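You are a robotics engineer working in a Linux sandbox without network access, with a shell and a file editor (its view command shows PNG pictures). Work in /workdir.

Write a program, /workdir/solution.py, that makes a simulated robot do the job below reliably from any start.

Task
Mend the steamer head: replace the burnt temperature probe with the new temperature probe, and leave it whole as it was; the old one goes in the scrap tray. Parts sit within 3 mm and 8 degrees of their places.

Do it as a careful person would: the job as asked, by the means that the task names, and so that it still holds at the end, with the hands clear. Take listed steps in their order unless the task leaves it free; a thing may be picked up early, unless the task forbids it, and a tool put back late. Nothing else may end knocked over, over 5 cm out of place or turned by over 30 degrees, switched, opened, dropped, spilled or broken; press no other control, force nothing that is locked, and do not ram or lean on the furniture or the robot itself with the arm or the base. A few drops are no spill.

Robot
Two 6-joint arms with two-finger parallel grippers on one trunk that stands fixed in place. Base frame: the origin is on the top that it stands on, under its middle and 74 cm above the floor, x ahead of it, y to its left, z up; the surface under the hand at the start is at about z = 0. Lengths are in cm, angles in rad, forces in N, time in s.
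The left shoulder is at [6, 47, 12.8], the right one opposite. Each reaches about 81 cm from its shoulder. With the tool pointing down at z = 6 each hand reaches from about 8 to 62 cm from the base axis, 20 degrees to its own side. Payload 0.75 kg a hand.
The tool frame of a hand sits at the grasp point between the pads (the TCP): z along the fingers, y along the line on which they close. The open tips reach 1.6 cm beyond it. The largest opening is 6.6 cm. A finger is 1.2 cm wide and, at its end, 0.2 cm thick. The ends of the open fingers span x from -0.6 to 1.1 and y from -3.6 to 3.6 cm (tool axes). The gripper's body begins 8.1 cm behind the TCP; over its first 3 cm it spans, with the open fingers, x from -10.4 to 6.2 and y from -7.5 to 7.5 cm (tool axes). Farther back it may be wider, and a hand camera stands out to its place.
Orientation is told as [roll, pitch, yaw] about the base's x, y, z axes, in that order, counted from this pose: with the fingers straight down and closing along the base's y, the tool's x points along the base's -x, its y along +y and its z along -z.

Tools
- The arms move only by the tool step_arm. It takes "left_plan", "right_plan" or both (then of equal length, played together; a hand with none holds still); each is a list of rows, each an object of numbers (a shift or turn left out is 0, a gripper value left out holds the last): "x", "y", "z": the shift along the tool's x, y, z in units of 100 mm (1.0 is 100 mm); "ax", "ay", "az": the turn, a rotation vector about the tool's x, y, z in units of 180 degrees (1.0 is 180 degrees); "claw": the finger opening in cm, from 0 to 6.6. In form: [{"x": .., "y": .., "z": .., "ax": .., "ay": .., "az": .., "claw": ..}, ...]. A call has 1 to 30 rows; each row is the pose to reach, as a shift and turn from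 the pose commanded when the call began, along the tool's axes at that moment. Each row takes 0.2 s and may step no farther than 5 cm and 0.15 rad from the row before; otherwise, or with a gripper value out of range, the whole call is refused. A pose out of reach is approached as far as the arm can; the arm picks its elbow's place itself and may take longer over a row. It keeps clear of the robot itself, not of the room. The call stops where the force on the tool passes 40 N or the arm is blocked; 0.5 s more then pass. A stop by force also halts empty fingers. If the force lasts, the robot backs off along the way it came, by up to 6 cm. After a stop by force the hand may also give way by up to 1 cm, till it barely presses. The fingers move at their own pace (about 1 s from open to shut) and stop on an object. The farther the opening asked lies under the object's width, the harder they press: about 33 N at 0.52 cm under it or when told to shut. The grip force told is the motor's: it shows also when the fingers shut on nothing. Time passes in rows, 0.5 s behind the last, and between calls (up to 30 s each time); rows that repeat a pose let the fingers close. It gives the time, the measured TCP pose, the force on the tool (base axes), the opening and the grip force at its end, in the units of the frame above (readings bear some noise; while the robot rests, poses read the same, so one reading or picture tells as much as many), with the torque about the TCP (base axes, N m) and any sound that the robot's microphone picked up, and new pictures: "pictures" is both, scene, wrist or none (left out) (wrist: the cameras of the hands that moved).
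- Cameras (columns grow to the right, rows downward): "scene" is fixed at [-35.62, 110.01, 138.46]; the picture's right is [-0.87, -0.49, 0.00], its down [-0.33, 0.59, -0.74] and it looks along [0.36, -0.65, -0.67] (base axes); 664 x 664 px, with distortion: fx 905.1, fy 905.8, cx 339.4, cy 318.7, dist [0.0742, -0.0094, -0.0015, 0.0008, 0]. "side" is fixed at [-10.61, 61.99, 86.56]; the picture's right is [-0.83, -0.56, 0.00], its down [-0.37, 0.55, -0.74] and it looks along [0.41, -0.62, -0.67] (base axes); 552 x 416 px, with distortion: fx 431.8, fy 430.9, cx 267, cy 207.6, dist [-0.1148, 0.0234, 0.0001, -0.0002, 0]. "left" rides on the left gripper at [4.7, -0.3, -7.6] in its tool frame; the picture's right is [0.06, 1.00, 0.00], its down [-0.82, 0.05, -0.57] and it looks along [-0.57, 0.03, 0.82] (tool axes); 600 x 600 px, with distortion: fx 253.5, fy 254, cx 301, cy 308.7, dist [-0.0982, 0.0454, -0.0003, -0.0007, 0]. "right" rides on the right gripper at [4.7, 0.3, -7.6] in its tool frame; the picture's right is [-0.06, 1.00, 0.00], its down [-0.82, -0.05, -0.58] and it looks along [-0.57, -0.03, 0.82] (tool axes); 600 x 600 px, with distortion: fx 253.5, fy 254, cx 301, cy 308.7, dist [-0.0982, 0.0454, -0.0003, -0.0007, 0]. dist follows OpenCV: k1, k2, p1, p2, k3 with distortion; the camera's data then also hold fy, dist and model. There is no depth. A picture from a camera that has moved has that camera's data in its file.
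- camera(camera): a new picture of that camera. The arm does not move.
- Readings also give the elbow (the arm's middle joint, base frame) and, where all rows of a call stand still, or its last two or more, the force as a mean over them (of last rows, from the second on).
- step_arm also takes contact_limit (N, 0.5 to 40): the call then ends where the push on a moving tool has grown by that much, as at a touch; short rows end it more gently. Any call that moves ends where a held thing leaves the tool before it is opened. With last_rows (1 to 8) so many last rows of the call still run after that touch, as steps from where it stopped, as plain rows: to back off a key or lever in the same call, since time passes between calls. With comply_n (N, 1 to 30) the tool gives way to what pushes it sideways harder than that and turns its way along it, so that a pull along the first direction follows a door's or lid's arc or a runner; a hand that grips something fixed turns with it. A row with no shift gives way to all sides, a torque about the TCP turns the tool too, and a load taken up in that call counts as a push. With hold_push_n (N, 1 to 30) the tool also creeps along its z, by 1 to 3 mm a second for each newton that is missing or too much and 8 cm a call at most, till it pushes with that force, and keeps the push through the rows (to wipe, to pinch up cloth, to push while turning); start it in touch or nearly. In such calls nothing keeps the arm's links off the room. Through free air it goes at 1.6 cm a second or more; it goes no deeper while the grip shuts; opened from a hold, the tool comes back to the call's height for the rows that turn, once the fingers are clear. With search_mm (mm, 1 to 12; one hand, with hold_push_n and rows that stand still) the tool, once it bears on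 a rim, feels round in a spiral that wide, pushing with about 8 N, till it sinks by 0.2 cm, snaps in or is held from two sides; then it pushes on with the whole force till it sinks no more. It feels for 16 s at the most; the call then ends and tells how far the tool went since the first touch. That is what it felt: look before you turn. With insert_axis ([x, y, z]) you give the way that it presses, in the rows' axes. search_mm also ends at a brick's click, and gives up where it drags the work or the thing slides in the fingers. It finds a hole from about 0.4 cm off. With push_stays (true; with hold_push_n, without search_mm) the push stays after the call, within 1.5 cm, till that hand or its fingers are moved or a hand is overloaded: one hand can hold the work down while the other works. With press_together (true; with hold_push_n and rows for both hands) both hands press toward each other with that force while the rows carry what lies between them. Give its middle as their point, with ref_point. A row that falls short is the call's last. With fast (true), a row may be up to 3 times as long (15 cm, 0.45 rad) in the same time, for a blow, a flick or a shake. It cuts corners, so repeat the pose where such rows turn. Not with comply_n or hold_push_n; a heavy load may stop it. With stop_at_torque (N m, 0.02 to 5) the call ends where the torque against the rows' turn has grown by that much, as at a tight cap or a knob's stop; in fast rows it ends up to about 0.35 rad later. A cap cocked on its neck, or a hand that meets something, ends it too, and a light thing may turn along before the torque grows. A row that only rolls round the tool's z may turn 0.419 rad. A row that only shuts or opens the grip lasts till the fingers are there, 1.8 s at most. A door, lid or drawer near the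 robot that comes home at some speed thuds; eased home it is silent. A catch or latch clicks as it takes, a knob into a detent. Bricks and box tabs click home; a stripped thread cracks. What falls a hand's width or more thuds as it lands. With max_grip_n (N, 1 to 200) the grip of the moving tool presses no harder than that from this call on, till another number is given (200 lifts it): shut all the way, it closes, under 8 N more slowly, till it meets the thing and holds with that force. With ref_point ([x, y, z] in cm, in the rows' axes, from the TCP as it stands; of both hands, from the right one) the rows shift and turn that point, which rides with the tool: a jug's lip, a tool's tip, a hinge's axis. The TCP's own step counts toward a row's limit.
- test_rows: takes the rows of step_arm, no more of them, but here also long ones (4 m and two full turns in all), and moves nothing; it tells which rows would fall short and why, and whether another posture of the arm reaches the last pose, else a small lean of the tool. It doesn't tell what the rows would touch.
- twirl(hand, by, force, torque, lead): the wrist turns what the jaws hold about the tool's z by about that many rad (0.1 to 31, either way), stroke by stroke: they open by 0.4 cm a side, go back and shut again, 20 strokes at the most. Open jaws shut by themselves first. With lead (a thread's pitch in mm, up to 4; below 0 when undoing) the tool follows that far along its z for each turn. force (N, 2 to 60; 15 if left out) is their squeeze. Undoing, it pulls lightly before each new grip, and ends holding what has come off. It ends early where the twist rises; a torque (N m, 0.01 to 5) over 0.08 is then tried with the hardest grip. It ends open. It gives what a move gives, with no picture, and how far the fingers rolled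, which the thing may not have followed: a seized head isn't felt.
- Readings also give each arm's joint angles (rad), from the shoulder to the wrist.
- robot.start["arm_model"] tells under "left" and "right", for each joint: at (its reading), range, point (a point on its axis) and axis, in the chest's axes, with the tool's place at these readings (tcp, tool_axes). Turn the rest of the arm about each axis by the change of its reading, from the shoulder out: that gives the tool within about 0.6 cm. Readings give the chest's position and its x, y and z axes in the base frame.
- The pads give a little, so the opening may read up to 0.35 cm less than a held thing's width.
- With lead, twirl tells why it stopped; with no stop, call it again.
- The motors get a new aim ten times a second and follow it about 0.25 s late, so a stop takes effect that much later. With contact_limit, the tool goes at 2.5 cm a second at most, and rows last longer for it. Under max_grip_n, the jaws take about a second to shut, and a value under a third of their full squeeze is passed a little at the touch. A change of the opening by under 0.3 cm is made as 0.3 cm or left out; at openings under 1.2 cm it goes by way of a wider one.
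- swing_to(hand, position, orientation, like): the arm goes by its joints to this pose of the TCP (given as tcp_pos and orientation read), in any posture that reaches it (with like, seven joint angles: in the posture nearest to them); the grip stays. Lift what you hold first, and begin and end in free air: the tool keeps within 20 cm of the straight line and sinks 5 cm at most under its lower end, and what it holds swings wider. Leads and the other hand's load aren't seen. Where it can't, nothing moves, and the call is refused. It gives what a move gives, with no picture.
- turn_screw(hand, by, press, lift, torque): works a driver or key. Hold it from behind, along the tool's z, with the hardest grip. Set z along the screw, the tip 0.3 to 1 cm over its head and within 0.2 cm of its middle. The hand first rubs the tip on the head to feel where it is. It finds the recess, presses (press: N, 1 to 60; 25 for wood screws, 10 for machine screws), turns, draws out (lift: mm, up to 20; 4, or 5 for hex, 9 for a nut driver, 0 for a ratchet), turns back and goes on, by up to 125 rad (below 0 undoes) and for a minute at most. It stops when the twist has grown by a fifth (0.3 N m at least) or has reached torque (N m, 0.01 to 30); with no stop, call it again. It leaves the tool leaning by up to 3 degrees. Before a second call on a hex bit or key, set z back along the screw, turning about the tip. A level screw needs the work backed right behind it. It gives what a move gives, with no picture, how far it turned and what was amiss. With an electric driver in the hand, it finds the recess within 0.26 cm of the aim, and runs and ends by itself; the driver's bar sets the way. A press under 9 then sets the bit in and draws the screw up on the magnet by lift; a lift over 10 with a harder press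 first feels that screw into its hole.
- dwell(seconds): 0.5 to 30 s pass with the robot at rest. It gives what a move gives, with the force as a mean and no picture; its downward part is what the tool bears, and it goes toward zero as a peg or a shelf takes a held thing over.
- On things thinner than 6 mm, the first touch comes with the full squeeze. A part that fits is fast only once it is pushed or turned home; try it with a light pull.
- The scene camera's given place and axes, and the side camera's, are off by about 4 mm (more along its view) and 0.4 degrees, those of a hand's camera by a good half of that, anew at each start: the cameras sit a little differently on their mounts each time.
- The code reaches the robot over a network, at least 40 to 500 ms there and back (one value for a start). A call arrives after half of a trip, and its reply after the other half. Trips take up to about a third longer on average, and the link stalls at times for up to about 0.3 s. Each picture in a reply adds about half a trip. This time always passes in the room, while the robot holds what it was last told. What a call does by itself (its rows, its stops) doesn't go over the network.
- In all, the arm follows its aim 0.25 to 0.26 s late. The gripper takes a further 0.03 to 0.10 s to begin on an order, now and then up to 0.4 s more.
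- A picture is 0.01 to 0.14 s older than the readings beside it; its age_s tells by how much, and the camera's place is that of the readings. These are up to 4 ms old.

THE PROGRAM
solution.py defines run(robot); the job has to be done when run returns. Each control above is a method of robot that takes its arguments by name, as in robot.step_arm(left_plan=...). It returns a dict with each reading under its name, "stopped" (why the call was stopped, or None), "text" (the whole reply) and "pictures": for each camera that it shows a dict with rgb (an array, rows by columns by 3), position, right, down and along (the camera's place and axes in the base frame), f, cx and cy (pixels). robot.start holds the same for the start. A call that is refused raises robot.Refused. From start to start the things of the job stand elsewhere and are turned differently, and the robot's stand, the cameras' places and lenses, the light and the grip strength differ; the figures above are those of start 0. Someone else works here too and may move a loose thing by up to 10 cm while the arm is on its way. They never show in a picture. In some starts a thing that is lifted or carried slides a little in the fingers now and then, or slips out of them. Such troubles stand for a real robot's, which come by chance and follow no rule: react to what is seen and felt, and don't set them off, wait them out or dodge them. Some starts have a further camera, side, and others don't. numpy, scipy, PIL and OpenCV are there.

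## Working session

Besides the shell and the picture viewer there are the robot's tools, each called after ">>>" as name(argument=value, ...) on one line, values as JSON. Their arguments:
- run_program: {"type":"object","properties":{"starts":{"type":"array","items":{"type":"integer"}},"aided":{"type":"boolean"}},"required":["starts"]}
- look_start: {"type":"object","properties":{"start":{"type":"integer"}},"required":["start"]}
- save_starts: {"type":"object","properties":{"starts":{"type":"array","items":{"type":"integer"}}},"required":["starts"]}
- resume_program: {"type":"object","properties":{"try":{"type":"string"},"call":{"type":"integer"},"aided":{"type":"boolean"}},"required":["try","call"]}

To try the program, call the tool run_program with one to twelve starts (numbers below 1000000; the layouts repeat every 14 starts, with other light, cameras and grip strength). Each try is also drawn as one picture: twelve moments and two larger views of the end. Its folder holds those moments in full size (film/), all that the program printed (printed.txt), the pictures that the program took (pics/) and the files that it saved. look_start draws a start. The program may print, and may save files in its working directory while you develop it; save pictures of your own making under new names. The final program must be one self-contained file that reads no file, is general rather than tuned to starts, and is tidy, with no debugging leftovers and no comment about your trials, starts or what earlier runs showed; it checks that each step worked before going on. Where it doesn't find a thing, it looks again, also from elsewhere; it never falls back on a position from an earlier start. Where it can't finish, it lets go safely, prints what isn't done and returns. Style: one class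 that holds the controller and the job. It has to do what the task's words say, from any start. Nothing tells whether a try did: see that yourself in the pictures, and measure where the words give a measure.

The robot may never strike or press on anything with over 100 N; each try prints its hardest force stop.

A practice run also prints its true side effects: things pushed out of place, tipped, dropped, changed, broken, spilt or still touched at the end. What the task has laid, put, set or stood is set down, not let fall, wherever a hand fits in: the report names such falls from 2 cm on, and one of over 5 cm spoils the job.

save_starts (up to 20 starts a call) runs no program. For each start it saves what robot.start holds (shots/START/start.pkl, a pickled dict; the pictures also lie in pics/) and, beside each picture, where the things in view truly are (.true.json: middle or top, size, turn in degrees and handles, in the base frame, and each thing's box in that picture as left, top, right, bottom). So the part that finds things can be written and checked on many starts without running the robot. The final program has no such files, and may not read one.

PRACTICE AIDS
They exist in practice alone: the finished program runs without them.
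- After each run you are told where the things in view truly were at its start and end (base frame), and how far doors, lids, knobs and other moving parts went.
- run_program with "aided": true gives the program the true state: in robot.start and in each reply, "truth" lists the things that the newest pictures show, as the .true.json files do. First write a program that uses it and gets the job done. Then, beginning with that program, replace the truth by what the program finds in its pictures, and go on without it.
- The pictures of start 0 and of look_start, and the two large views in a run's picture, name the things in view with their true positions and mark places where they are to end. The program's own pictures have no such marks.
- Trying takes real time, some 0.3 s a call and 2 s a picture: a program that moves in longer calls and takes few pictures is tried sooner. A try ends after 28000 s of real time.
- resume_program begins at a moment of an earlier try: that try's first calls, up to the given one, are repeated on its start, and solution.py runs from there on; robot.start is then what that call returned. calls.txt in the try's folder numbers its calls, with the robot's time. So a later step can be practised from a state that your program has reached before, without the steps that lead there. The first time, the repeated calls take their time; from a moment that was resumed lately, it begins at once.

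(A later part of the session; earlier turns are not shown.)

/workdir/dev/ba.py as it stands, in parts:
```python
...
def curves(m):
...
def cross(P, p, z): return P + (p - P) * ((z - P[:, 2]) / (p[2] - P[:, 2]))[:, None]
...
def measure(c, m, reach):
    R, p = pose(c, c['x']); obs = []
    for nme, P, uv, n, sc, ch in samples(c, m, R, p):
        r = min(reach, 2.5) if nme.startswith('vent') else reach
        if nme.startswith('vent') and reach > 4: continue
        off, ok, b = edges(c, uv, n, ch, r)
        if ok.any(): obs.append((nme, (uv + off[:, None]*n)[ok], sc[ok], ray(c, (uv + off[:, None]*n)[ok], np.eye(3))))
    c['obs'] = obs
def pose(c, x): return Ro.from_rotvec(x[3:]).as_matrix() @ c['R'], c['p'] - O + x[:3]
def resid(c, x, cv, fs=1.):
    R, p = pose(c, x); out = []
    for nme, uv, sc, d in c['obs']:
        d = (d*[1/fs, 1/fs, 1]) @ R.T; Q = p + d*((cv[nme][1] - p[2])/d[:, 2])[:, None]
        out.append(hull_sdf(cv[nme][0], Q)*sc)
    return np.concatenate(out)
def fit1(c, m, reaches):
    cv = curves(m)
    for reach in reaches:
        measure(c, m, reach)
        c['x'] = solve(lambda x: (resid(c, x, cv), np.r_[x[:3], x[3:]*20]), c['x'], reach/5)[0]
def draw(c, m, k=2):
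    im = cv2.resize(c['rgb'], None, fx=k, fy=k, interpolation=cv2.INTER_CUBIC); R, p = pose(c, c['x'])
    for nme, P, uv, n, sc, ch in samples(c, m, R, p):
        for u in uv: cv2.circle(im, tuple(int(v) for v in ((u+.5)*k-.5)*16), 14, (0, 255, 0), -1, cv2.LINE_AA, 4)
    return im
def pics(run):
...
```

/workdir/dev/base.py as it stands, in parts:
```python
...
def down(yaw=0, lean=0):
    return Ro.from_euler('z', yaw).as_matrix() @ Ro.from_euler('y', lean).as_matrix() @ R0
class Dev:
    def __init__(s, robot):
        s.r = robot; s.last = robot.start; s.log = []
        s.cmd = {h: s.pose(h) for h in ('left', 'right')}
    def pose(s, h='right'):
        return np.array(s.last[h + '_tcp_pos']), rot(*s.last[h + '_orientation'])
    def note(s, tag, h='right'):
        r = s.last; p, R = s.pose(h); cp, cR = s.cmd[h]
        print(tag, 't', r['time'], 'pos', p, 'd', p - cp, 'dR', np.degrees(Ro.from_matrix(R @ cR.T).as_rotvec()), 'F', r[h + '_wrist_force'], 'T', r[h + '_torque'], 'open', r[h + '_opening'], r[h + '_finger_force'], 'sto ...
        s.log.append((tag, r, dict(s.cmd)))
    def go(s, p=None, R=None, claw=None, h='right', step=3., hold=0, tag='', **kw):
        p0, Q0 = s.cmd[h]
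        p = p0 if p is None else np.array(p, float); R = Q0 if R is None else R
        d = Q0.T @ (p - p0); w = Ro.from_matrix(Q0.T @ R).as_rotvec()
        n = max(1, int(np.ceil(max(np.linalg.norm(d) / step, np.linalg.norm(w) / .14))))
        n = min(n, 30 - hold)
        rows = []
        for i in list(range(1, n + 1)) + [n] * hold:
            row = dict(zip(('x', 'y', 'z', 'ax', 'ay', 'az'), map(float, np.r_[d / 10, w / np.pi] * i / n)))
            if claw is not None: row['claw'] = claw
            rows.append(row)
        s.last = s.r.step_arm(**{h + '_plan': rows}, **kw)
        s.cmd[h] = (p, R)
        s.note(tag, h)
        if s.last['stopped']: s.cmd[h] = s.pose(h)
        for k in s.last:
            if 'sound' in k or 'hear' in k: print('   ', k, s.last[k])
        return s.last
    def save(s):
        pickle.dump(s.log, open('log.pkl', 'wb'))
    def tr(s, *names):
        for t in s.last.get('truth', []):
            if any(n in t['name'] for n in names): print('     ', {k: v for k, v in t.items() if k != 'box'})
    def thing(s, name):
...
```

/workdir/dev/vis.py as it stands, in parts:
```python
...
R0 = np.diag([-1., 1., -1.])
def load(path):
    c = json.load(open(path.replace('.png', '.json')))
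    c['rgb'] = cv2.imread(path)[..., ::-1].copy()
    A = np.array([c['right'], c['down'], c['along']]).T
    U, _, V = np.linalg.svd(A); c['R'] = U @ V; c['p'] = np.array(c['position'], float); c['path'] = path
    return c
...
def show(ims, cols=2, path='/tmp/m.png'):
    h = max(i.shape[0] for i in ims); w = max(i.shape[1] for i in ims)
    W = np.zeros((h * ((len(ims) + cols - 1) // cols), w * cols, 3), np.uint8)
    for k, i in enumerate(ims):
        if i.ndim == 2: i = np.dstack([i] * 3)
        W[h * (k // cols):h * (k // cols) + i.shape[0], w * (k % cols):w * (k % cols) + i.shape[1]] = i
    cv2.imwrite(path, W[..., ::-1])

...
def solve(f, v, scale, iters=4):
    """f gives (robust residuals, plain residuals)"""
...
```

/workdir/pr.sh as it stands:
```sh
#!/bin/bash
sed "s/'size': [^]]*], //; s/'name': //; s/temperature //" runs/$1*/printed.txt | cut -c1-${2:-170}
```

```bash
cd /workdir/dev && cat >> vis.py <<'E'
JI = [0, 1, 3, 4, 5, 6]
def fk(am, q, chest):
    """joint points, axes, tcp, R in the base frame; q has 6 entries"""
    R = np.eye(3); t = np.array(chest, float); pts, axs = [], []
    for j, qi in zip(JI, q):
        a = np.array(am['axis'][j]); a = a/np.linalg.norm(a); p = np.array(am['point'][j])
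        pts.append(R @ p + t); axs.append(R @ a)
        Q = Ro.from_rotvec(a*(qi - am['at'][j])).as_matrix(); t = t + R @ (p - Q @ p); R = R @ Q
    U, _, V = np.linalg.svd(np.array(am['tool_axes']).T)
    return np.array(pts), np.array(axs), R @ am['tcp'] + t, R @ U @ V
def jac(pts, axs, p): return np.r_[np.cross(axs, p - pts).T, axs.T]
def ik(am, q, chest, p, R):
    q = np.array(q, float)
    for _ in range(8):
        pts, axs, t, Q = fk(am, q, chest); q += np.linalg.solve(jac(pts, axs, t), np.r_[p - t, Ro.from_matrix(R @ Q.T).as_rotvec()])
    return q
E
python3 - <<'E'
from fing import *
m,cs=pickle.load(open('ba.pkl','rb')); F,D=pickle.load(open('fing.pkl','rb'))
np.set_printoptions(precision=2,suppress=True,linewidth=200,formatter={'float':'{:6.2f}'.format})
for c in cs:
    s=int(c['run'][-1]); st=pickle.load(open(f'../shots/{s}/start.pkl','rb')); am=st['arm_model']['right']
    if np.median(abs(resid(c,c['x'],curves(m))))>.24: continue
    q=np.array(c['q'])[JI]; pts,axs,t,Q=fk(am,q,st['chest position'])
    R,p=pose(c,c['x']); p=p+O+[0,0,.25]
    Rc=Ro.from_rotvec(D[s,3:]).as_matrix()@c['tR'].T@c['R']; pc=c['tR'].T@(c['p']-c['tp'])+D[s,:3]
    Rt=R@Rc.T; pt=p-Rt@pc
    e=np.r_[pt-c['tp'],Ro.from_matrix(Rt@c['tR'].T).as_rotvec()]
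    if s in (1,2,4): print(s,c['kind'][:2],'fk',t-c['tp'],'dp',e[:3],'dq',np.degrees(np.linalg.solve(jac(pts,axs,t),e)),'q',q)
print('cmd - read, per joint (deg)')
log=pickle.load(open('../runs/006_start2/log.pkl','rb')); st=pickle.load(open(f'../shots/2/start.pkl','rb')); am=st['arm_model']['right']; prev=None
for tag,r,cmd in log[:30]:
    q=ik(am,np.array(r['right_joint angles'])[JI],st['chest position'],np.array(r['right_tcp_pos']),Ro.from_euler('xyz',r['right_orientation']).as_matrix()@R0); qc=ik(am,q,st['chest position'],*cmd['right'])
    if prev is not None: print('%7s'%tag,np.degrees(qc-q),' moved',np.degrees(q-prev).round(1))
    prev=q
E
```

```text
1 cl fk [  0.03   0.02   0.03] dp [  0.08  -0.02  -0.30] dq [ -0.10   0.05   0.50  -0.01  -0.62  -0.17] q [  0.80   0.02   1.56   0.00   1.55   0.80]
1 cl fk [  0.03   0.04  -0.01] dp [ -0.15   0.09  -0.41] dq [ -0.12  -0.06   0.88   0.71  -1.04  -0.32] q [  0.80   0.04   1.73  -0.01   1.36  -0.77]
1 cl fk [  0.01   0.03  -0.01] dp [ -0.15   0.14  -0.35] dq [  0.01   0.13   0.54   0.60  -0.85  -0.30] q [  0.80   0.09   1.84  -0.01   1.20  -0.77]
1 op fk [  0.02   0.02   0.07] dp [  0.12  -0.01  -0.22] dq [ -0.15   0.22   0.14   0.01  -0.35  -0.22] q [  0.80   0.04   1.69   0.00   1.43   0.80]
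1 op fk [  0.04   0.02  -0.00] dp [  0.11  -0.01  -0.20] dq [ -0.14   0.24   0.09   0.03  -0.32  -0.23] q [  0.80   0.07   1.80   0.00   1.27   0.80]
1 op fk [  0.01   0.06   0.03] dp [ -0.14   0.08  -0.21] dq [  0.02   0.06   0.33   0.43  -0.36  -0.25] q [  0.80   0.07   1.81  -0.00   1.26  -0.77]
1 op fk [ -0.01  -0.01   0.03] dp [  0.01  -0.28  -0.19] dq [ -0.30  -0.09   0.49  -0.04  -0.18  -0.42] q [  0.80   0.07   1.81   0.00   1.26   2.37]
1 op fk [  0.03   0.02   0.05] dp [  0.02   0.00  -0.30] dq [ -0.04   0.23   0.27   0.02  -0.42  -0.37] q [  0.62   0.38   1.50   0.34   1.76   0.60]
1 em fk [  0.02   0.08   0.08] dp [ -0.17   0.09  -0.19] dq [  0.09   0.10   0.27   0.41  -0.30  -0.25] q [  0.79   0.11   1.92  -0.00   1.12  -0.78]
1 em fk [ -0.00   0.04  -0.01] dp [ -0.17   0.05  -0.23] dq [  0.08   0.05   0.34   0.36  -0.39   0.04] q [  0.95   0.37   1.63  -0.28   1.57  -0.56]
1 em fk [ -0.01   0.03   0.01] dp [  0.13   0.03  -0.18] dq [ -0.14   0.33  -0.07   0.06  -0.27  -0.27] q [  0.80   0.14   1.89  -0.00   1.13   0.80]
1 em fk [  0.07   0.01   0.06] dp [  0.18   0.03  -0.11] dq [ -0.35   0.33  -0.21   0.26  -0.22  -0.36] q [  0.97  -0.01   2.10  -0.43   0.89   1.22]
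1 em fk [  0.01   0.02   0.02] dp [  0.03  -0.27  -0.19] dq [ -0.33  -0.05   0.46  -0.01  -0.26  -0.51] q [  0.80   0.12   1.91  -0.00   1.13   2.37]
1 em fk [  0.01   0.05   0.02] dp [  0.01  -0.30  -0.08] dq [ -0.29  -0.26   0.59  -0.03  -0.26  -0.42] q [  0.92   0.30   1.66  -0.23   1.52   2.55]
1 em fk [  0.03   0.03   0.01] dp [  0.02   0.02  -0.24] dq [ -0.03   0.27   0.10   0.07  -0.30  -0.31] q [  0.64   0.37   1.62   0.28   1.57   0.58]
1 em fk [ -0.01   0.07   0.03] dp [  0.11   0.02  -0.20] dq [ -0.12   0.30   0.03   0.04  -0.30  -0.24] q [  0.79   0.09   1.81   0.01   1.26   0.79]
2 cl fk [ -0.02   0.02  -0.00] dp [ -0.19   0.61  -0.37] dq [ -0.50  -0.53   1.34   2.54  -2.51  -1.23] q [  0.80   0.02   1.57  -0.00   1.56   0.80]
2 cl fk [ -0.03   0.01   0.00] dp [ -0.25   0.49  -0.38] dq [ -0.77  -0.73   1.63   2.97  -2.79  -1.62] q [  0.80   0.05   1.73  -0.01   1.36  -0.76]
2 cl fk [  0.04  -0.05   0.01] dp [ -0.22   0.56  -0.34] dq [ -0.65  -0.49   1.33   2.95  -2.71  -1.58] q [  0.80   0.09   1.84  -0.01   1.21  -0.76]
2 op fk [ -0.01  -0.01  -0.02] dp [ -0.25   0.52  -0.15] dq [ -0.39  -0.70   1.16   2.35  -2.27  -1.13] q [  0.80   0.06   1.80  -0.01   1.29   0.79]
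2 op fk [  0.03  -0.03   0.00] dp [  0.30   0.30   0.20] dq [ -0.57  -0.40   0.89   2.94  -1.92  -2.00] q [  0.58  -0.06   2.13   0.55   0.87  -1.32]
2 op fk [ -0.02  -0.02  -0.03] dp [ -0.21   0.50  -0.15] dq [ -0.57  -0.47   0.92   2.67  -2.01  -1.49] q [  0.80   0.10   1.89  -0.01   1.17  -0.78]
2 op fk [ -0.05   0.00  -0.05] dp [ -0.20   0.49  -0.12] dq [ -0.42  -0.63   1.08   2.31  -2.26  -1.13] q [  0.83   0.15   1.79   0.01   1.23   0.83]
4 cl fk [  0.01  -0.03  -0.04] dp [  0.20   0.32  -0.47] dq [  1.27  -0.35   1.31  -2.10  -2.58   0.83] q [  0.80   0.03   1.57  -0.00   1.56   0.80]
4 cl fk [  0.04   0.02  -0.01] dp [  0.33   0.41  -0.58] dq [  0.94   0.26   0.82  -1.62  -2.52   0.44] q [  0.80   0.04   1.74  -0.00   1.35  -0.76]
4 cl fk [ -0.01   0.05   0.01] dp [  0.30   0.41  -0.55] dq [  0.95   0.39   0.62  -1.66  -2.41   0.43] q [  0.80   0.09   1.83  -0.00   1.21  -0.77]
4 op fk [  0.03  -0.00  -0.01] dp [  0.19   0.26  -0.38] dq [  1.18  -0.17   0.96  -2.07  -2.30   0.76] q [  0.79   0.05   1.81   0.01   1.29   0.79]
4 op fk [  0.04   0.01  -0.00] dp [  0.10   0.17  -0.54] dq [  1.19   0.40   0.26  -1.89  -1.93   0.46] q [  0.57  -0.06   2.13   0.57   0.86  -1.33]
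4 op fk [ -0.01  -0.00  -0.02] dp [  0.30   0.39  -0.36] dq [  1.02   0.49   0.11  -1.83  -1.64   0.39] q [  0.79   0.10   1.89   0.00   1.16  -0.79]
4 op fk [  0.04  -0.04  -0.02] dp [  0.17   0.28  -0.37] dq [  1.09  -0.10   0.87  -2.02  -2.27   0.67] q [  0.83   0.15   1.79   0.00   1.22   0.81]
cmd - read, per joint (deg)
   shut [  0.06   0.16  -0.35   0.20  -0.34   0.06]  moved [  0.00   0.00  -0.00  -0.10  -0.30   0.00]
   shut [  0.06   0.13  -0.30   0.20  -0.36   0.06]  moved [ -0.00   0.00  -0.10  -0.00   0.00  -0.00]
   shut [  0.07   0.11  -0.25   0.20  -0.39   0.06]  moved [ -0.00   0.00  -0.10  -0.00   0.00  -0.00]
   shut [  0.05   0.09  -0.21   0.20  -0.41   0.05]  moved [  0.00   0.00  -0.00   0.00   0.00   0.00]
above90 [ -0.10   0.08   0.64   0.54  -0.53  -0.71]  moved [  0.20   1.40   9.10  -0.40 -11.10 -89.20]
   near [ -0.09   0.24   0.28   0.52  -0.28  -0.55]  moved [ -0.00   2.30   6.20   0.00  -8.50  -0.20]
     at [ -0.02   0.23   0.49   0.54  -0.49  -0.52]  moved [ -0.10   1.90   2.50  -0.00  -4.40  -0.00]
   grip [  0.09   0.19   0.36   0.45   0.02   0.20]  moved [ -0.10   0.00   0.10   0.10  -0.50  -0.70]
   lift [  0.08  -0.27  -0.27   0.45   1.10   0.18]  moved [  0.00  -0.00   0.00  -0.00   0.00   0.00]
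   lift [  0.12  -0.43  -0.24   0.40   0.87   0.37]  moved [ -0.00  -0.10  -0.30   0.10   0.80  -0.20]
   lift [  0.12  -0.59  -0.40   0.36   1.07   0.27]  moved [  0.00  -0.10  -0.20   0.00   0.40   0.10]
   lift [  0.12  -0.80  -0.45   0.40   1.21   0.26]  moved [ -0.00  -0.00  -0.30  -0.00   0.40   0.00]
   lift [  0.11  -0.96  -0.55   0.38   0.34   0.03]  moved [  0.00  -0.00  -0.20   0.00   1.40   0.20]
   lift [  0.07  -0.92  -0.88   0.37   0.30   0.06]  moved [  0.00  -1.50  -2.30   0.00   4.10  -0.00]
  aside [  0.10  -0.67  -0.03   0.45  -0.00  -0.05]  moved [ 25.30 -16.40  17.60  -0.10  -1.90  25.40]
   down [  0.17   0.44  -0.13   0.55  -0.04  -0.02]  moved [ -0.10   5.60   8.10  -0.10 -14.70  -0.00]
   down [  0.07   2.52   1.36   0.64  -3.40  -0.49]  moved [  0.10   2.00   1.00  -0.10  -3.20   0.50]
   open [ -0.02   0.02   0.00  -0.00  -0.75  -0.07]  moved [  0.00  -0.00  -0.00   0.00   0.70   0.10]
     up [  0.31  -0.95  -0.25   0.12  -0.39   0.44]  moved [  0.10  -8.20 -10.00  -0.00  19.10  -0.30]
   look [ -0.37   0.07  -0.34   0.38  -0.51   0.10]  moved [-25.40  15.20 -18.10   0.30   2.50  64.00]
   look [ -0.37   0.21   0.49   0.74  -0.25  -0.57]  moved [-12.70  -6.90  18.60  31.70 -24.70 -120.90]
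  above [ -0.18   0.07  -0.23   0.30  -0.54  -0.23]  moved [ 12.60   9.40 -13.90 -31.70  17.40  31.20]
     at [ -0.13   0.09   0.68   0.28  -0.94  -0.25]  moved [  0.10   3.20   2.40   0.00  -6.10   0.10]
   grip [  0.19   0.07   0.63   0.09  -0.45   0.67]  moved [ -0.30   0.00   0.10   0.20  -0.50  -0.90]
   lift [  0.19  -0.40   0.19   0.09   0.46   0.67]  moved [  0.00  -0.00   0.00   0.00   0.00   0.00]
   lift [  0.15  -0.64   0.29   0.32  -0.09   0.00]  moved [  0.00  -0.00  -0.40  -0.20   1.10   0.70]
   lift [  0.15  -0.87   0.05   0.37   0.33   0.04]  moved [  0.00  -0.00  -0.00  -0.00   0.10  -0.00]
   lift [  0.19  -1.12   0.01   0.36   0.46   0.08]  moved [ -0.00  -0.00  -0.20   0.00   0.40  -0.00]
   lift [  0.05  -1.03  -0.18   0.50   0.35  -0.01]  moved [  0.10  -0.30  -0.10  -0.10   0.60   0.10]
```

```bash
cd /workdir && python3 - <<'E'
s=open('dev/base.py').read()
s=s.replace("        print(tag, 't'","        plog(tag, 't'").replace("print('   ', k, s.last[k])","plog('   ', k, s.last[k])").replace("print('     ', {k","plog('     ', {k")
s=s.replace("class Dev:","def plog(*a):\n    with open('log.txt', 'a') as f: print(*a, file=f)\nclass Dev:")
v=open('dev/vis.py').read()
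s+=v[v.index('JI = '):]
open('dev/base.py','w').write(s)
E
sed -i 's/printed.txt/log.txt/' pr.sh
cat > dev/x6.py <<'E'
def run(robot):
    d = Dev(robot); am=robot.start['arm_model']['right']; ch=robot.start['chest position']
    d.go([31.6,-21,14], down(np.pi/2), hold=2, claw=2)
    q0=ik(am,np.array(d.last['right_joint angles'])[JI],ch,*d.cmd['right'])
    seq=list(np.arange(0,1.55,.15))+[1.5]*3+list(np.arange(1.5,-2.05,-.15))+[-1.95]*3+list(np.arange(-1.95,.55,.15))
    for a in seq:
        _,_,p,R=fk(am,q0+np.radians(a)*np.array([1,-1,1,1,1,1]),ch)
        d.go(p,R,tag='%.2f'%a,hold=1)
    for i in range(4):
        d.last=robot.dwell(seconds=3); d.note('0.45')
    d.save()
E
cat dev/base.py dev/x6.py > solution.py
```

```text
(no output)
```

>>> run_program(starts=[3])

```text
start 3: the program ran to its end; ended at 80 s after 63 calls; force stops 0; side effects: none; picture: runs/007_start3/film.png
truly, at the start (base frame, cm): new temperature probe middle [25.8, 10.0, 2.4], turned -74.0 degrees; head cover middle [31.6, -20.7, 6.7], turned -90.0 degrees; head scrap top [23.5, -42.1, 0.4], turned -102.0 degrees; machine base middle [35.1, 45.0, 2.3], turned -90.0 degrees; scrap tray middle [23.5, -42.1, 1.1], turned -102.0 degrees; wiring chart middle [63.5, 45.0, 13.3], turned -90.0 degrees; steamer head leaflet middle [58.0, -32.4, 13.3], turned -88.0 degrees; red lead middle [36.9, 24.5, 0.3]; red plug middle [28.0, 26.6, 0.7], turned 90.0 degrees; red plug middle [28.0, 22.4, 0.7], turned 90.0 degrees; green plug middle [28.0, 18.1, 0.7], turned 90.0 degrees; green lead middle [36.9, 16.0, 0.3]; green plug middle [28.0, 13.9, 0.7], turned 90.0 degrees
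truly, at the end (base frame, cm): new temperature probe middle [25.8, 10.0, 2.4], turned -74.0 degrees; head cover middle [31.6, -20.7, 6.7], turned -90.0 degrees; head scrap top [23.5, -42.1, 0.4], turned -102.0 degrees; machine base middle [35.1, 45.0, 2.3], turned -90.0 degrees; probe holder middle [36.0, -0.5, 1.2], turned -124.0 degrees; scrap tray middle [23.5, -42.1, 1.1], turned -102.0 degrees; wiring chart middle [63.5, 45.0, 13.3], turned -90.0 degrees; steamer head leaflet middle [58.0, -32.4, 13.3], turned -88.0 degrees; red lead middle [36.9, 24.5, 0.3]; red plug middle [28.0, 26.6, 0.7], turned 90.0 degrees; green plug middle [28.0, 13.9, 0.7], turned 90.0 degrees; red plug middle [28.0, 22.4, 0.7], turned 90.0 degrees; green lead middle [36.9, 16.0, 0.3]; green plug middle [28.0, 18.1, 0.7], turned 90.0 degrees
```

```bash
cd /workdir/dev && python3 - <<'E'
from vis import *
run=sorted(glob.glob('../runs/*_start3'))[-1]
log=pickle.load(open(run+'/log.pkl','rb')); st=pickle.load(open(f'../shots/3/start.pkl','rb')); am=st['arm_model']['right']
Q=[];C=[]
for tag,r,cmd in log:
    q=np.array(r['right_joint angles'])[JI]; Q.append(q); C.append(ik(am,q,st['chest position'],*cmd['right']))
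Q=np.degrees(Q);C=np.degrees(C); ims=[]
for j in range(6):
    im=np.full((300,520,3),255,np.uint8); f=lambda i,v:(int(10+i*8),int(150-(v-C[0,j])*65))
    for g in np.arange(-2,2.1,.5): cv2.line(im,f(0,C[0,j]+g),f(63,C[0,j]+g),(220,220,220))
    for i in range(len(Q)-1):
        cv2.line(im,f(i,C[i,j]),f(i+1,C[i+1,j]),(0,0,255)); cv2.line(im,f(i,Q[i,j]),f(i+1,Q[i+1,j]),(255,0,0)); cv2.circle(im,f(i,Q[i,j]),2,(255,0,0))
    ims.append(im)
show(ims,3)
E
```

```text
(no output)
```

View /tmp/m.png

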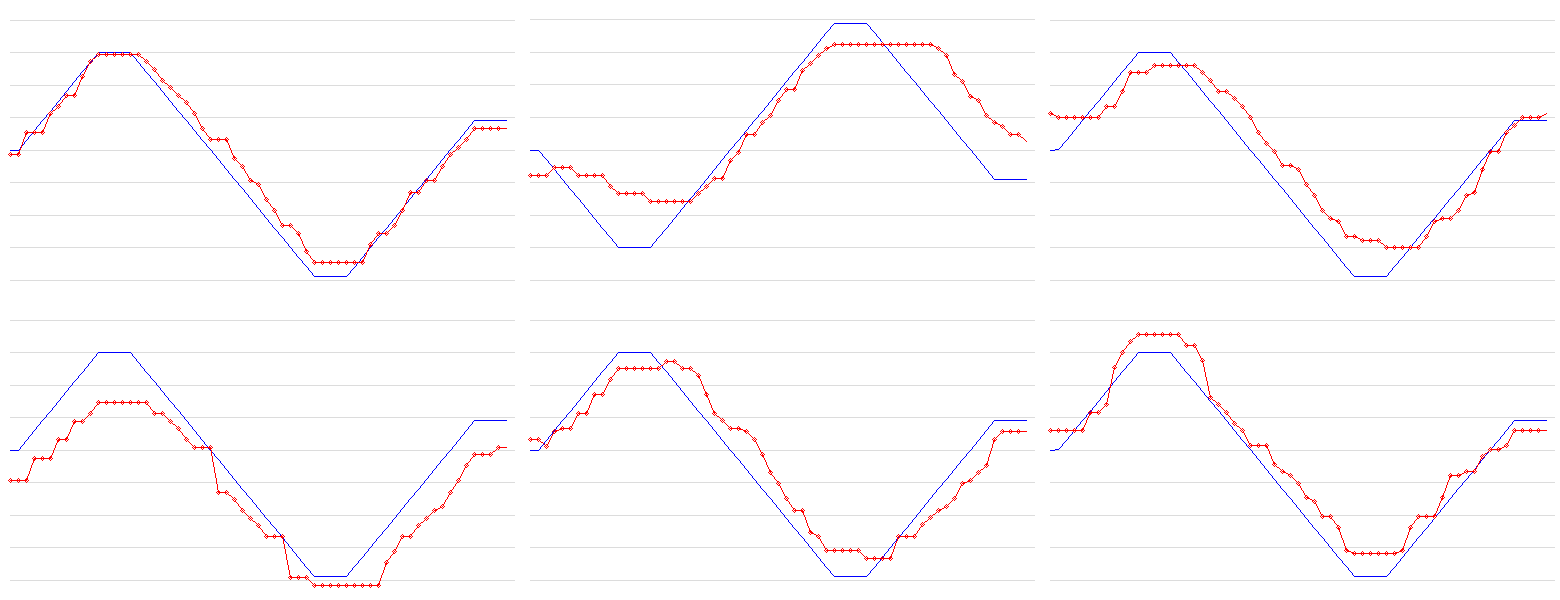

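```bash
cd /workdir/dev && python3 - <<'E'
from vis import *
X=[];Y=[];S=[];M=[]
for run,s in [('007_start3',3)]+[(f'006_start{s}',s) for s in (2,3,4,5)]+[('002_start1',1)]:
    log=pickle.load(open(f'../runs/{run}/log.pkl','rb')); st=pickle.load(open(f'../shots/{s}/start.pkl','rb')); am=st['arm_model']['right']; prev=None; rows=[]
    for tag,r,cmd in log:
        if r['stopped']: break
        q=np.array(r['right_joint angles'])[JI]; qc=ik(am,q,st['chest position'],*cmd['right']); pts,axs,t,Q=fk(am,q,st['chest position']); J=jac(pts,axs,t); J[:3]/=100
        X.append(np.degrees(qc-q)); Y.append(J.T@np.r_[r.get('right_mean force',r['right_wrist_force']),r['right_torque']])
        if prev is not None and r['right_finger_force']<5: M.append((np.degrees(q-prev),X[-1]))
        prev=q
X=np.array(X);Y=np.array(Y)
K=[]
for j in range(6):
    a=np.polyfit(X[:,j],Y[:,j],1); K.append(-a[0]); print(j,'Nm/deg',a,'res',np.std(Y[:,j]-np.polyval(a,X[:,j])), 'range',X[:,j].min().round(2),X[:,j].max().round(2))
    for lo,hi in ((.1,1),(1,200)):
        up=[x[j] for d,x in M if lo<d[j]<hi]; dn=[x[j] for d,x in M if lo<-d[j]<hi]; print('    moved',lo,hi,'up %.2f+-%.2f dn %.2f+-%.2f'%(np.mean(up),np.std(up),np.mean(dn),np.std(dn)))
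q=np.array([.8,.1,1.9,0,1.15,-.78]); pts,axs,t,Q=fk(am,q,st['chest position']); J=jac(pts,axs,t); J[:3]/=100
C=J@np.diag(1/np.degrees(K))@J.T; print(t); print('cm per 10 N\n',C[:3,:3]*1000,'\ndeg per 10N\n',np.degrees(C[3:,:3])*10)
E
```

```text
0 Nm/deg [-0.3   -0.012] res 0.1442846158509335 range -0.45 0.53
    moved 0.1 1 up 0.02+-0.08 dn -0.22+-0.08
    moved 1 200 up nan+-nan dn nan+-nan
1 Nm/deg [-1.01   0.087] res 0.8411565352284619 range -1.3 0.49
    moved 0.1 1 up 0.13+-0.08 dn -0.77+-0.16
    moved 1 200 up 0.27+-0.08 dn nan+-nan
2 Nm/deg [-3.195 -0.102] res 0.9689664813130933 range -0.92 0.58
    moved 0.1 1 up 0.15+-0.11 dn -0.37+-0.14
    moved 1 200 up 0.38+-0.18 dn nan+-nan
3 Nm/deg [-0.224  0.087] res 0.10283537076628005 range -0.14 0.79
    moved 0.1 1 up 0.57+-0.11 dn 0.33+-0.12
    moved 1 200 up nan+-nan dn nan+-nan
4 Nm/deg [-1.901 -0.09 ] res 0.5908324976003646 range -0.63 1.34
    moved 0.1 1 up 0.24+-0.18 dn -0.33+-0.14
    moved 1 200 up nan+-nan dn -0.25+-0.19
5 Nm/deg [-0.126 -0.015] res 0.03492931394660988 range -0.65 1.47
    moved 0.1 1 up -0.15+-0.19 dn -0.27+-0.14
    moved 1 200 up nan+-nan dn -0.33+-0.20
[ 31.126 -21.111   9.62 ]
cm per 10 N
 [[ 5.69  -4.594  0.471]
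 [-4.594  5.421  0.487]
 [ 0.471  0.487  2.647]] 
deg per 10N
 [[-2.503  4.817  3.166]
 [-4.961  2.505 -3.069]
 [-6.211  6.025 -0.002]]
numpy/_core/fromnumeric.py:3860: RuntimeWarning: Mean of empty slice.
  return _methods._mean(a, axis=axis, dtype=dtype,
numpy/_core/_methods.py:144: RuntimeWarning: invalid value encountered in scalar divide
  ret = ret.dtype.type(ret / rcount)
numpy/_core/_methods.py:222: RuntimeWarning: Degrees of freedom <= 0 for slice
  ret = _var(a, axis=axis, dtype=dtype, out=out, ddof=ddof,
numpy/_core/_methods.py:180: RuntimeWarning: invalid value encountered in divide
  arrmean = um.true_divide(arrmean, div, out=arrmean,
numpy/_core/_methods.py:214: RuntimeWarning: invalid value encountered in scalar divide
  ret = ret.dtype.type(ret / rcount)
```

```bash
cd /workdir/dev && cat > ba2.py <<'E'
from ba import *
import ba
m,cs=pickle.load(open('ba.pkl','rb')); F,D=pickle.load(open('fing.pkl','rb'))
cs=[c for c in cs if np.median(abs(resid(c,c['x'],curves(m))))<.245]
for k in ('mz','rz','cz','hz','pz','bz','tz'): m[k]+=.2
for c in cs: c['x'][2]+=.2
m.update(cy0=-9.35,cr=2.3,cy1=10.)
for c in cs:
    s=c['s']=int(c['run'][-1]); st=pickle.load(open(f'../shots/{s}/start.pkl','rb')); pts,axs,t,Q=fk(st['arm_model']['right'],np.array(c['q'])[JI],st['chest position']); c['Ji']=np.linalg.inv(jac(pts,axs,t))
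    c['Rc']=Ro.from_rotvec(D[s,3:]).as_matrix()@c['tR'].T@c['R']; c['pc']=c['tR'].T@(c['p']-c['tp'])+D[s,:3]
def dq(c,x):
    R,p=pose(c,x); Rt=R@c['Rc'].T; return np.degrees(c['Ji']@np.r_[p+O-Rt@c['pc']-c['tp'],Ro.from_matrix(Rt@c['tR'].T).as_rotvec()])
keys=list(m); M1=dict(m); n0=len(keys)
def unpack(v): return dict(zip(keys,v[:n0])), v[n0:n0+30].reshape(5,6), v[n0+30:n0+42].reshape(2,6), v[n0+42:].reshape(-1,6)
from scipy.optimize._numdiff import approx_derivative, group_columns
g=np.zeros(42)
for reach in (7,5,4,3,2.5):
    for c in cs: measure(c,m,reach)
    def f(v):
        mm,B,Y,X=unpack(v); cv=curves(mm); out=[]
        for c,x in zip(cs,X): out+= [resid(c,x,cv),(dq(c,x)-B[c['s']-1]-Y[0]*np.cos(c['q'][6])-Y[1]*np.sin(c['q'][6]))*2]
        return np.concatenate(out+[[(mm[k]-M1[k])*(100 if k=='mz' else .3) for k in keys],Y.ravel()*.5,B.ravel()*.05,[(mm['ry0']+mm['ry1']-.6)*.1]])
    v=np.r_[[m[k] for k in keys],g,np.concatenate([c['x'] for c in cs])]
    S=lil_matrix((len(f(v)),len(v))); S[:,:n0+42]=1; r=0; plain=np.ones(S.shape[0],bool)
    for i,c in enumerate(cs):
        n=len(resid(c,c['x'],curves(m)))+6; S[r:r+n,n0+42+6*i:n0+48+6*i]=1; plain[r:r+n-6]=False; r+=n
    S=S.tocsr(); grp=group_columns(S)
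    for it in range(3):
        r=f(v); J=approx_derivative(f,v,method='2-point',abs_step=1e-5,sparsity=(S,grp)).toarray(); w=1/(1+(r/(reach/6))**2); w[plain]=1
        v=v-np.linalg.solve(J.T@(J*w[:,None]),J.T@(w*r))
    m,B,Y,X=unpack(v); g=v[n0:n0+42]
    for c,x in zip(cs,X): c['x']=x
    print(reach,np.median(abs(f(v))))
print({k:round(float(v),3) for k,v in m.items()}); print(B,'\n',Y)
print('resid dq',np.std([dq(c,c['x'])-B[c['s']-1]-Y[0]*np.cos(c['q'][6])-Y[1]*np.sin(c['q'][6]) for c in cs],0))
for c in cs: fit1(c,m,(2.5,))
for kind in ('closed','open','empty'):
    E=np.array([np.linalg.inv(c['Ji'])@np.radians(dq(c,c['x'])-B[c['s']-1]-Y[0]*np.cos(c['q'][6])-Y[1]*np.sin(c['q'][6])) for c in cs if c['kind']==kind]); E[:,3:]*=57.3
    print(kind,E.mean(0),E.std(0),np.mean([np.median(abs(resid(c,c['x'],curves(m)))) for c in cs if c['kind']==kind]))
pickle.dump((m,cs),open('ba2.pkl','wb'))
L=pics('006_start2'); ims=[draw(cs[16],m,2)[100:600,240:940],draw(cs[8],m,2)[150:750,250:950]]
ims.append(cv2.resize(L[12]['rgb'],None,fx=1,fy=1)); ims.append(cv2.resize(L[13]['rgb'][:300,130:480],None,fx=2,fy=2))
show(ims)
E
time python3 ba2.py
```

```text
7 0.14407424011924772
5 0.1336146949642011
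4 0.11322497675566084
3 0.12021741603801012
2.5 0.11124973000534602
{'mx': 8.399, 'my0': -12.388, 'my1': 13.356, 'mz': 0.301, 'rw': 5.982, 'ry0': -8.805, 'rr': 1.598, 'ry1': 9.397, 'rn': 5.218, 'rz': 4.909, 'rt': 0.326, 'cw': 6.669, 'cy0': -9.49, 'cr': 2.3, 'cy1': 10.094, 'cn': 5.922, 'cz': 7.318, 'vx': 2.176, 'vy': -7.614, 'vd': 0.593, 'vw': 0.217, 'hx': 0.777, 'hy0': -2.704, 'hy1': 2.781, 'hz': 8.659, 'pr': 2.275, 'pz': 1.466, 'a1x': -2.964, 'a1y': -4.349, 'a2x': 1.189, 'a2y': -3.956, 'a3x': -2.373, 'a3y': 4.16, 'ae': 0.691, 'ar': 1.223, 'br': 0.494, 'bz': 3.374, 'tx': 1.282, 'ty0': 7.0, 'ty1': 8.515, 'tz': 2.941}
[[-0.166  0.162  0.247  0.208 -0.263 -0.405]
 [-0.603 -0.612  1.15   2.517 -2.163 -1.523]
 [-0.09  -0.06   0.58   1.119 -1.323  3.161]
 [ 1.021  0.105  0.684 -2.01  -2.09   0.472]
 [-0.867 -0.206  0.848  1.562 -0.849 -1.726]] 
 [[ 0.167  0.109 -0.077  0.012 -0.12   0.26 ]
 [-0.077 -0.083  0.129 -0.236 -0.18   0.085]]
resid dq [0.078 0.125 0.169 0.078 0.073 0.117]
closed [-0.009 -0.032  0.001  0.003  0.009 -0.065] [0.075 0.055 0.035 0.073 0.082 0.081] 0.1002260750420217
open [ 0.005  0.017 -0.003 -0.003 -0.009  0.045] [0.078 0.059 0.028 0.119 0.072 0.114] 0.1190866723514695
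empty [ 0.014  0.02   0.014  0.029 -0.034 -0.004] [0.085 0.06  0.037 0.071 0.093 0.142] 0.12029170814561885
real	0m33.459s
user	0m34.699s
sys	0m0.748s
```

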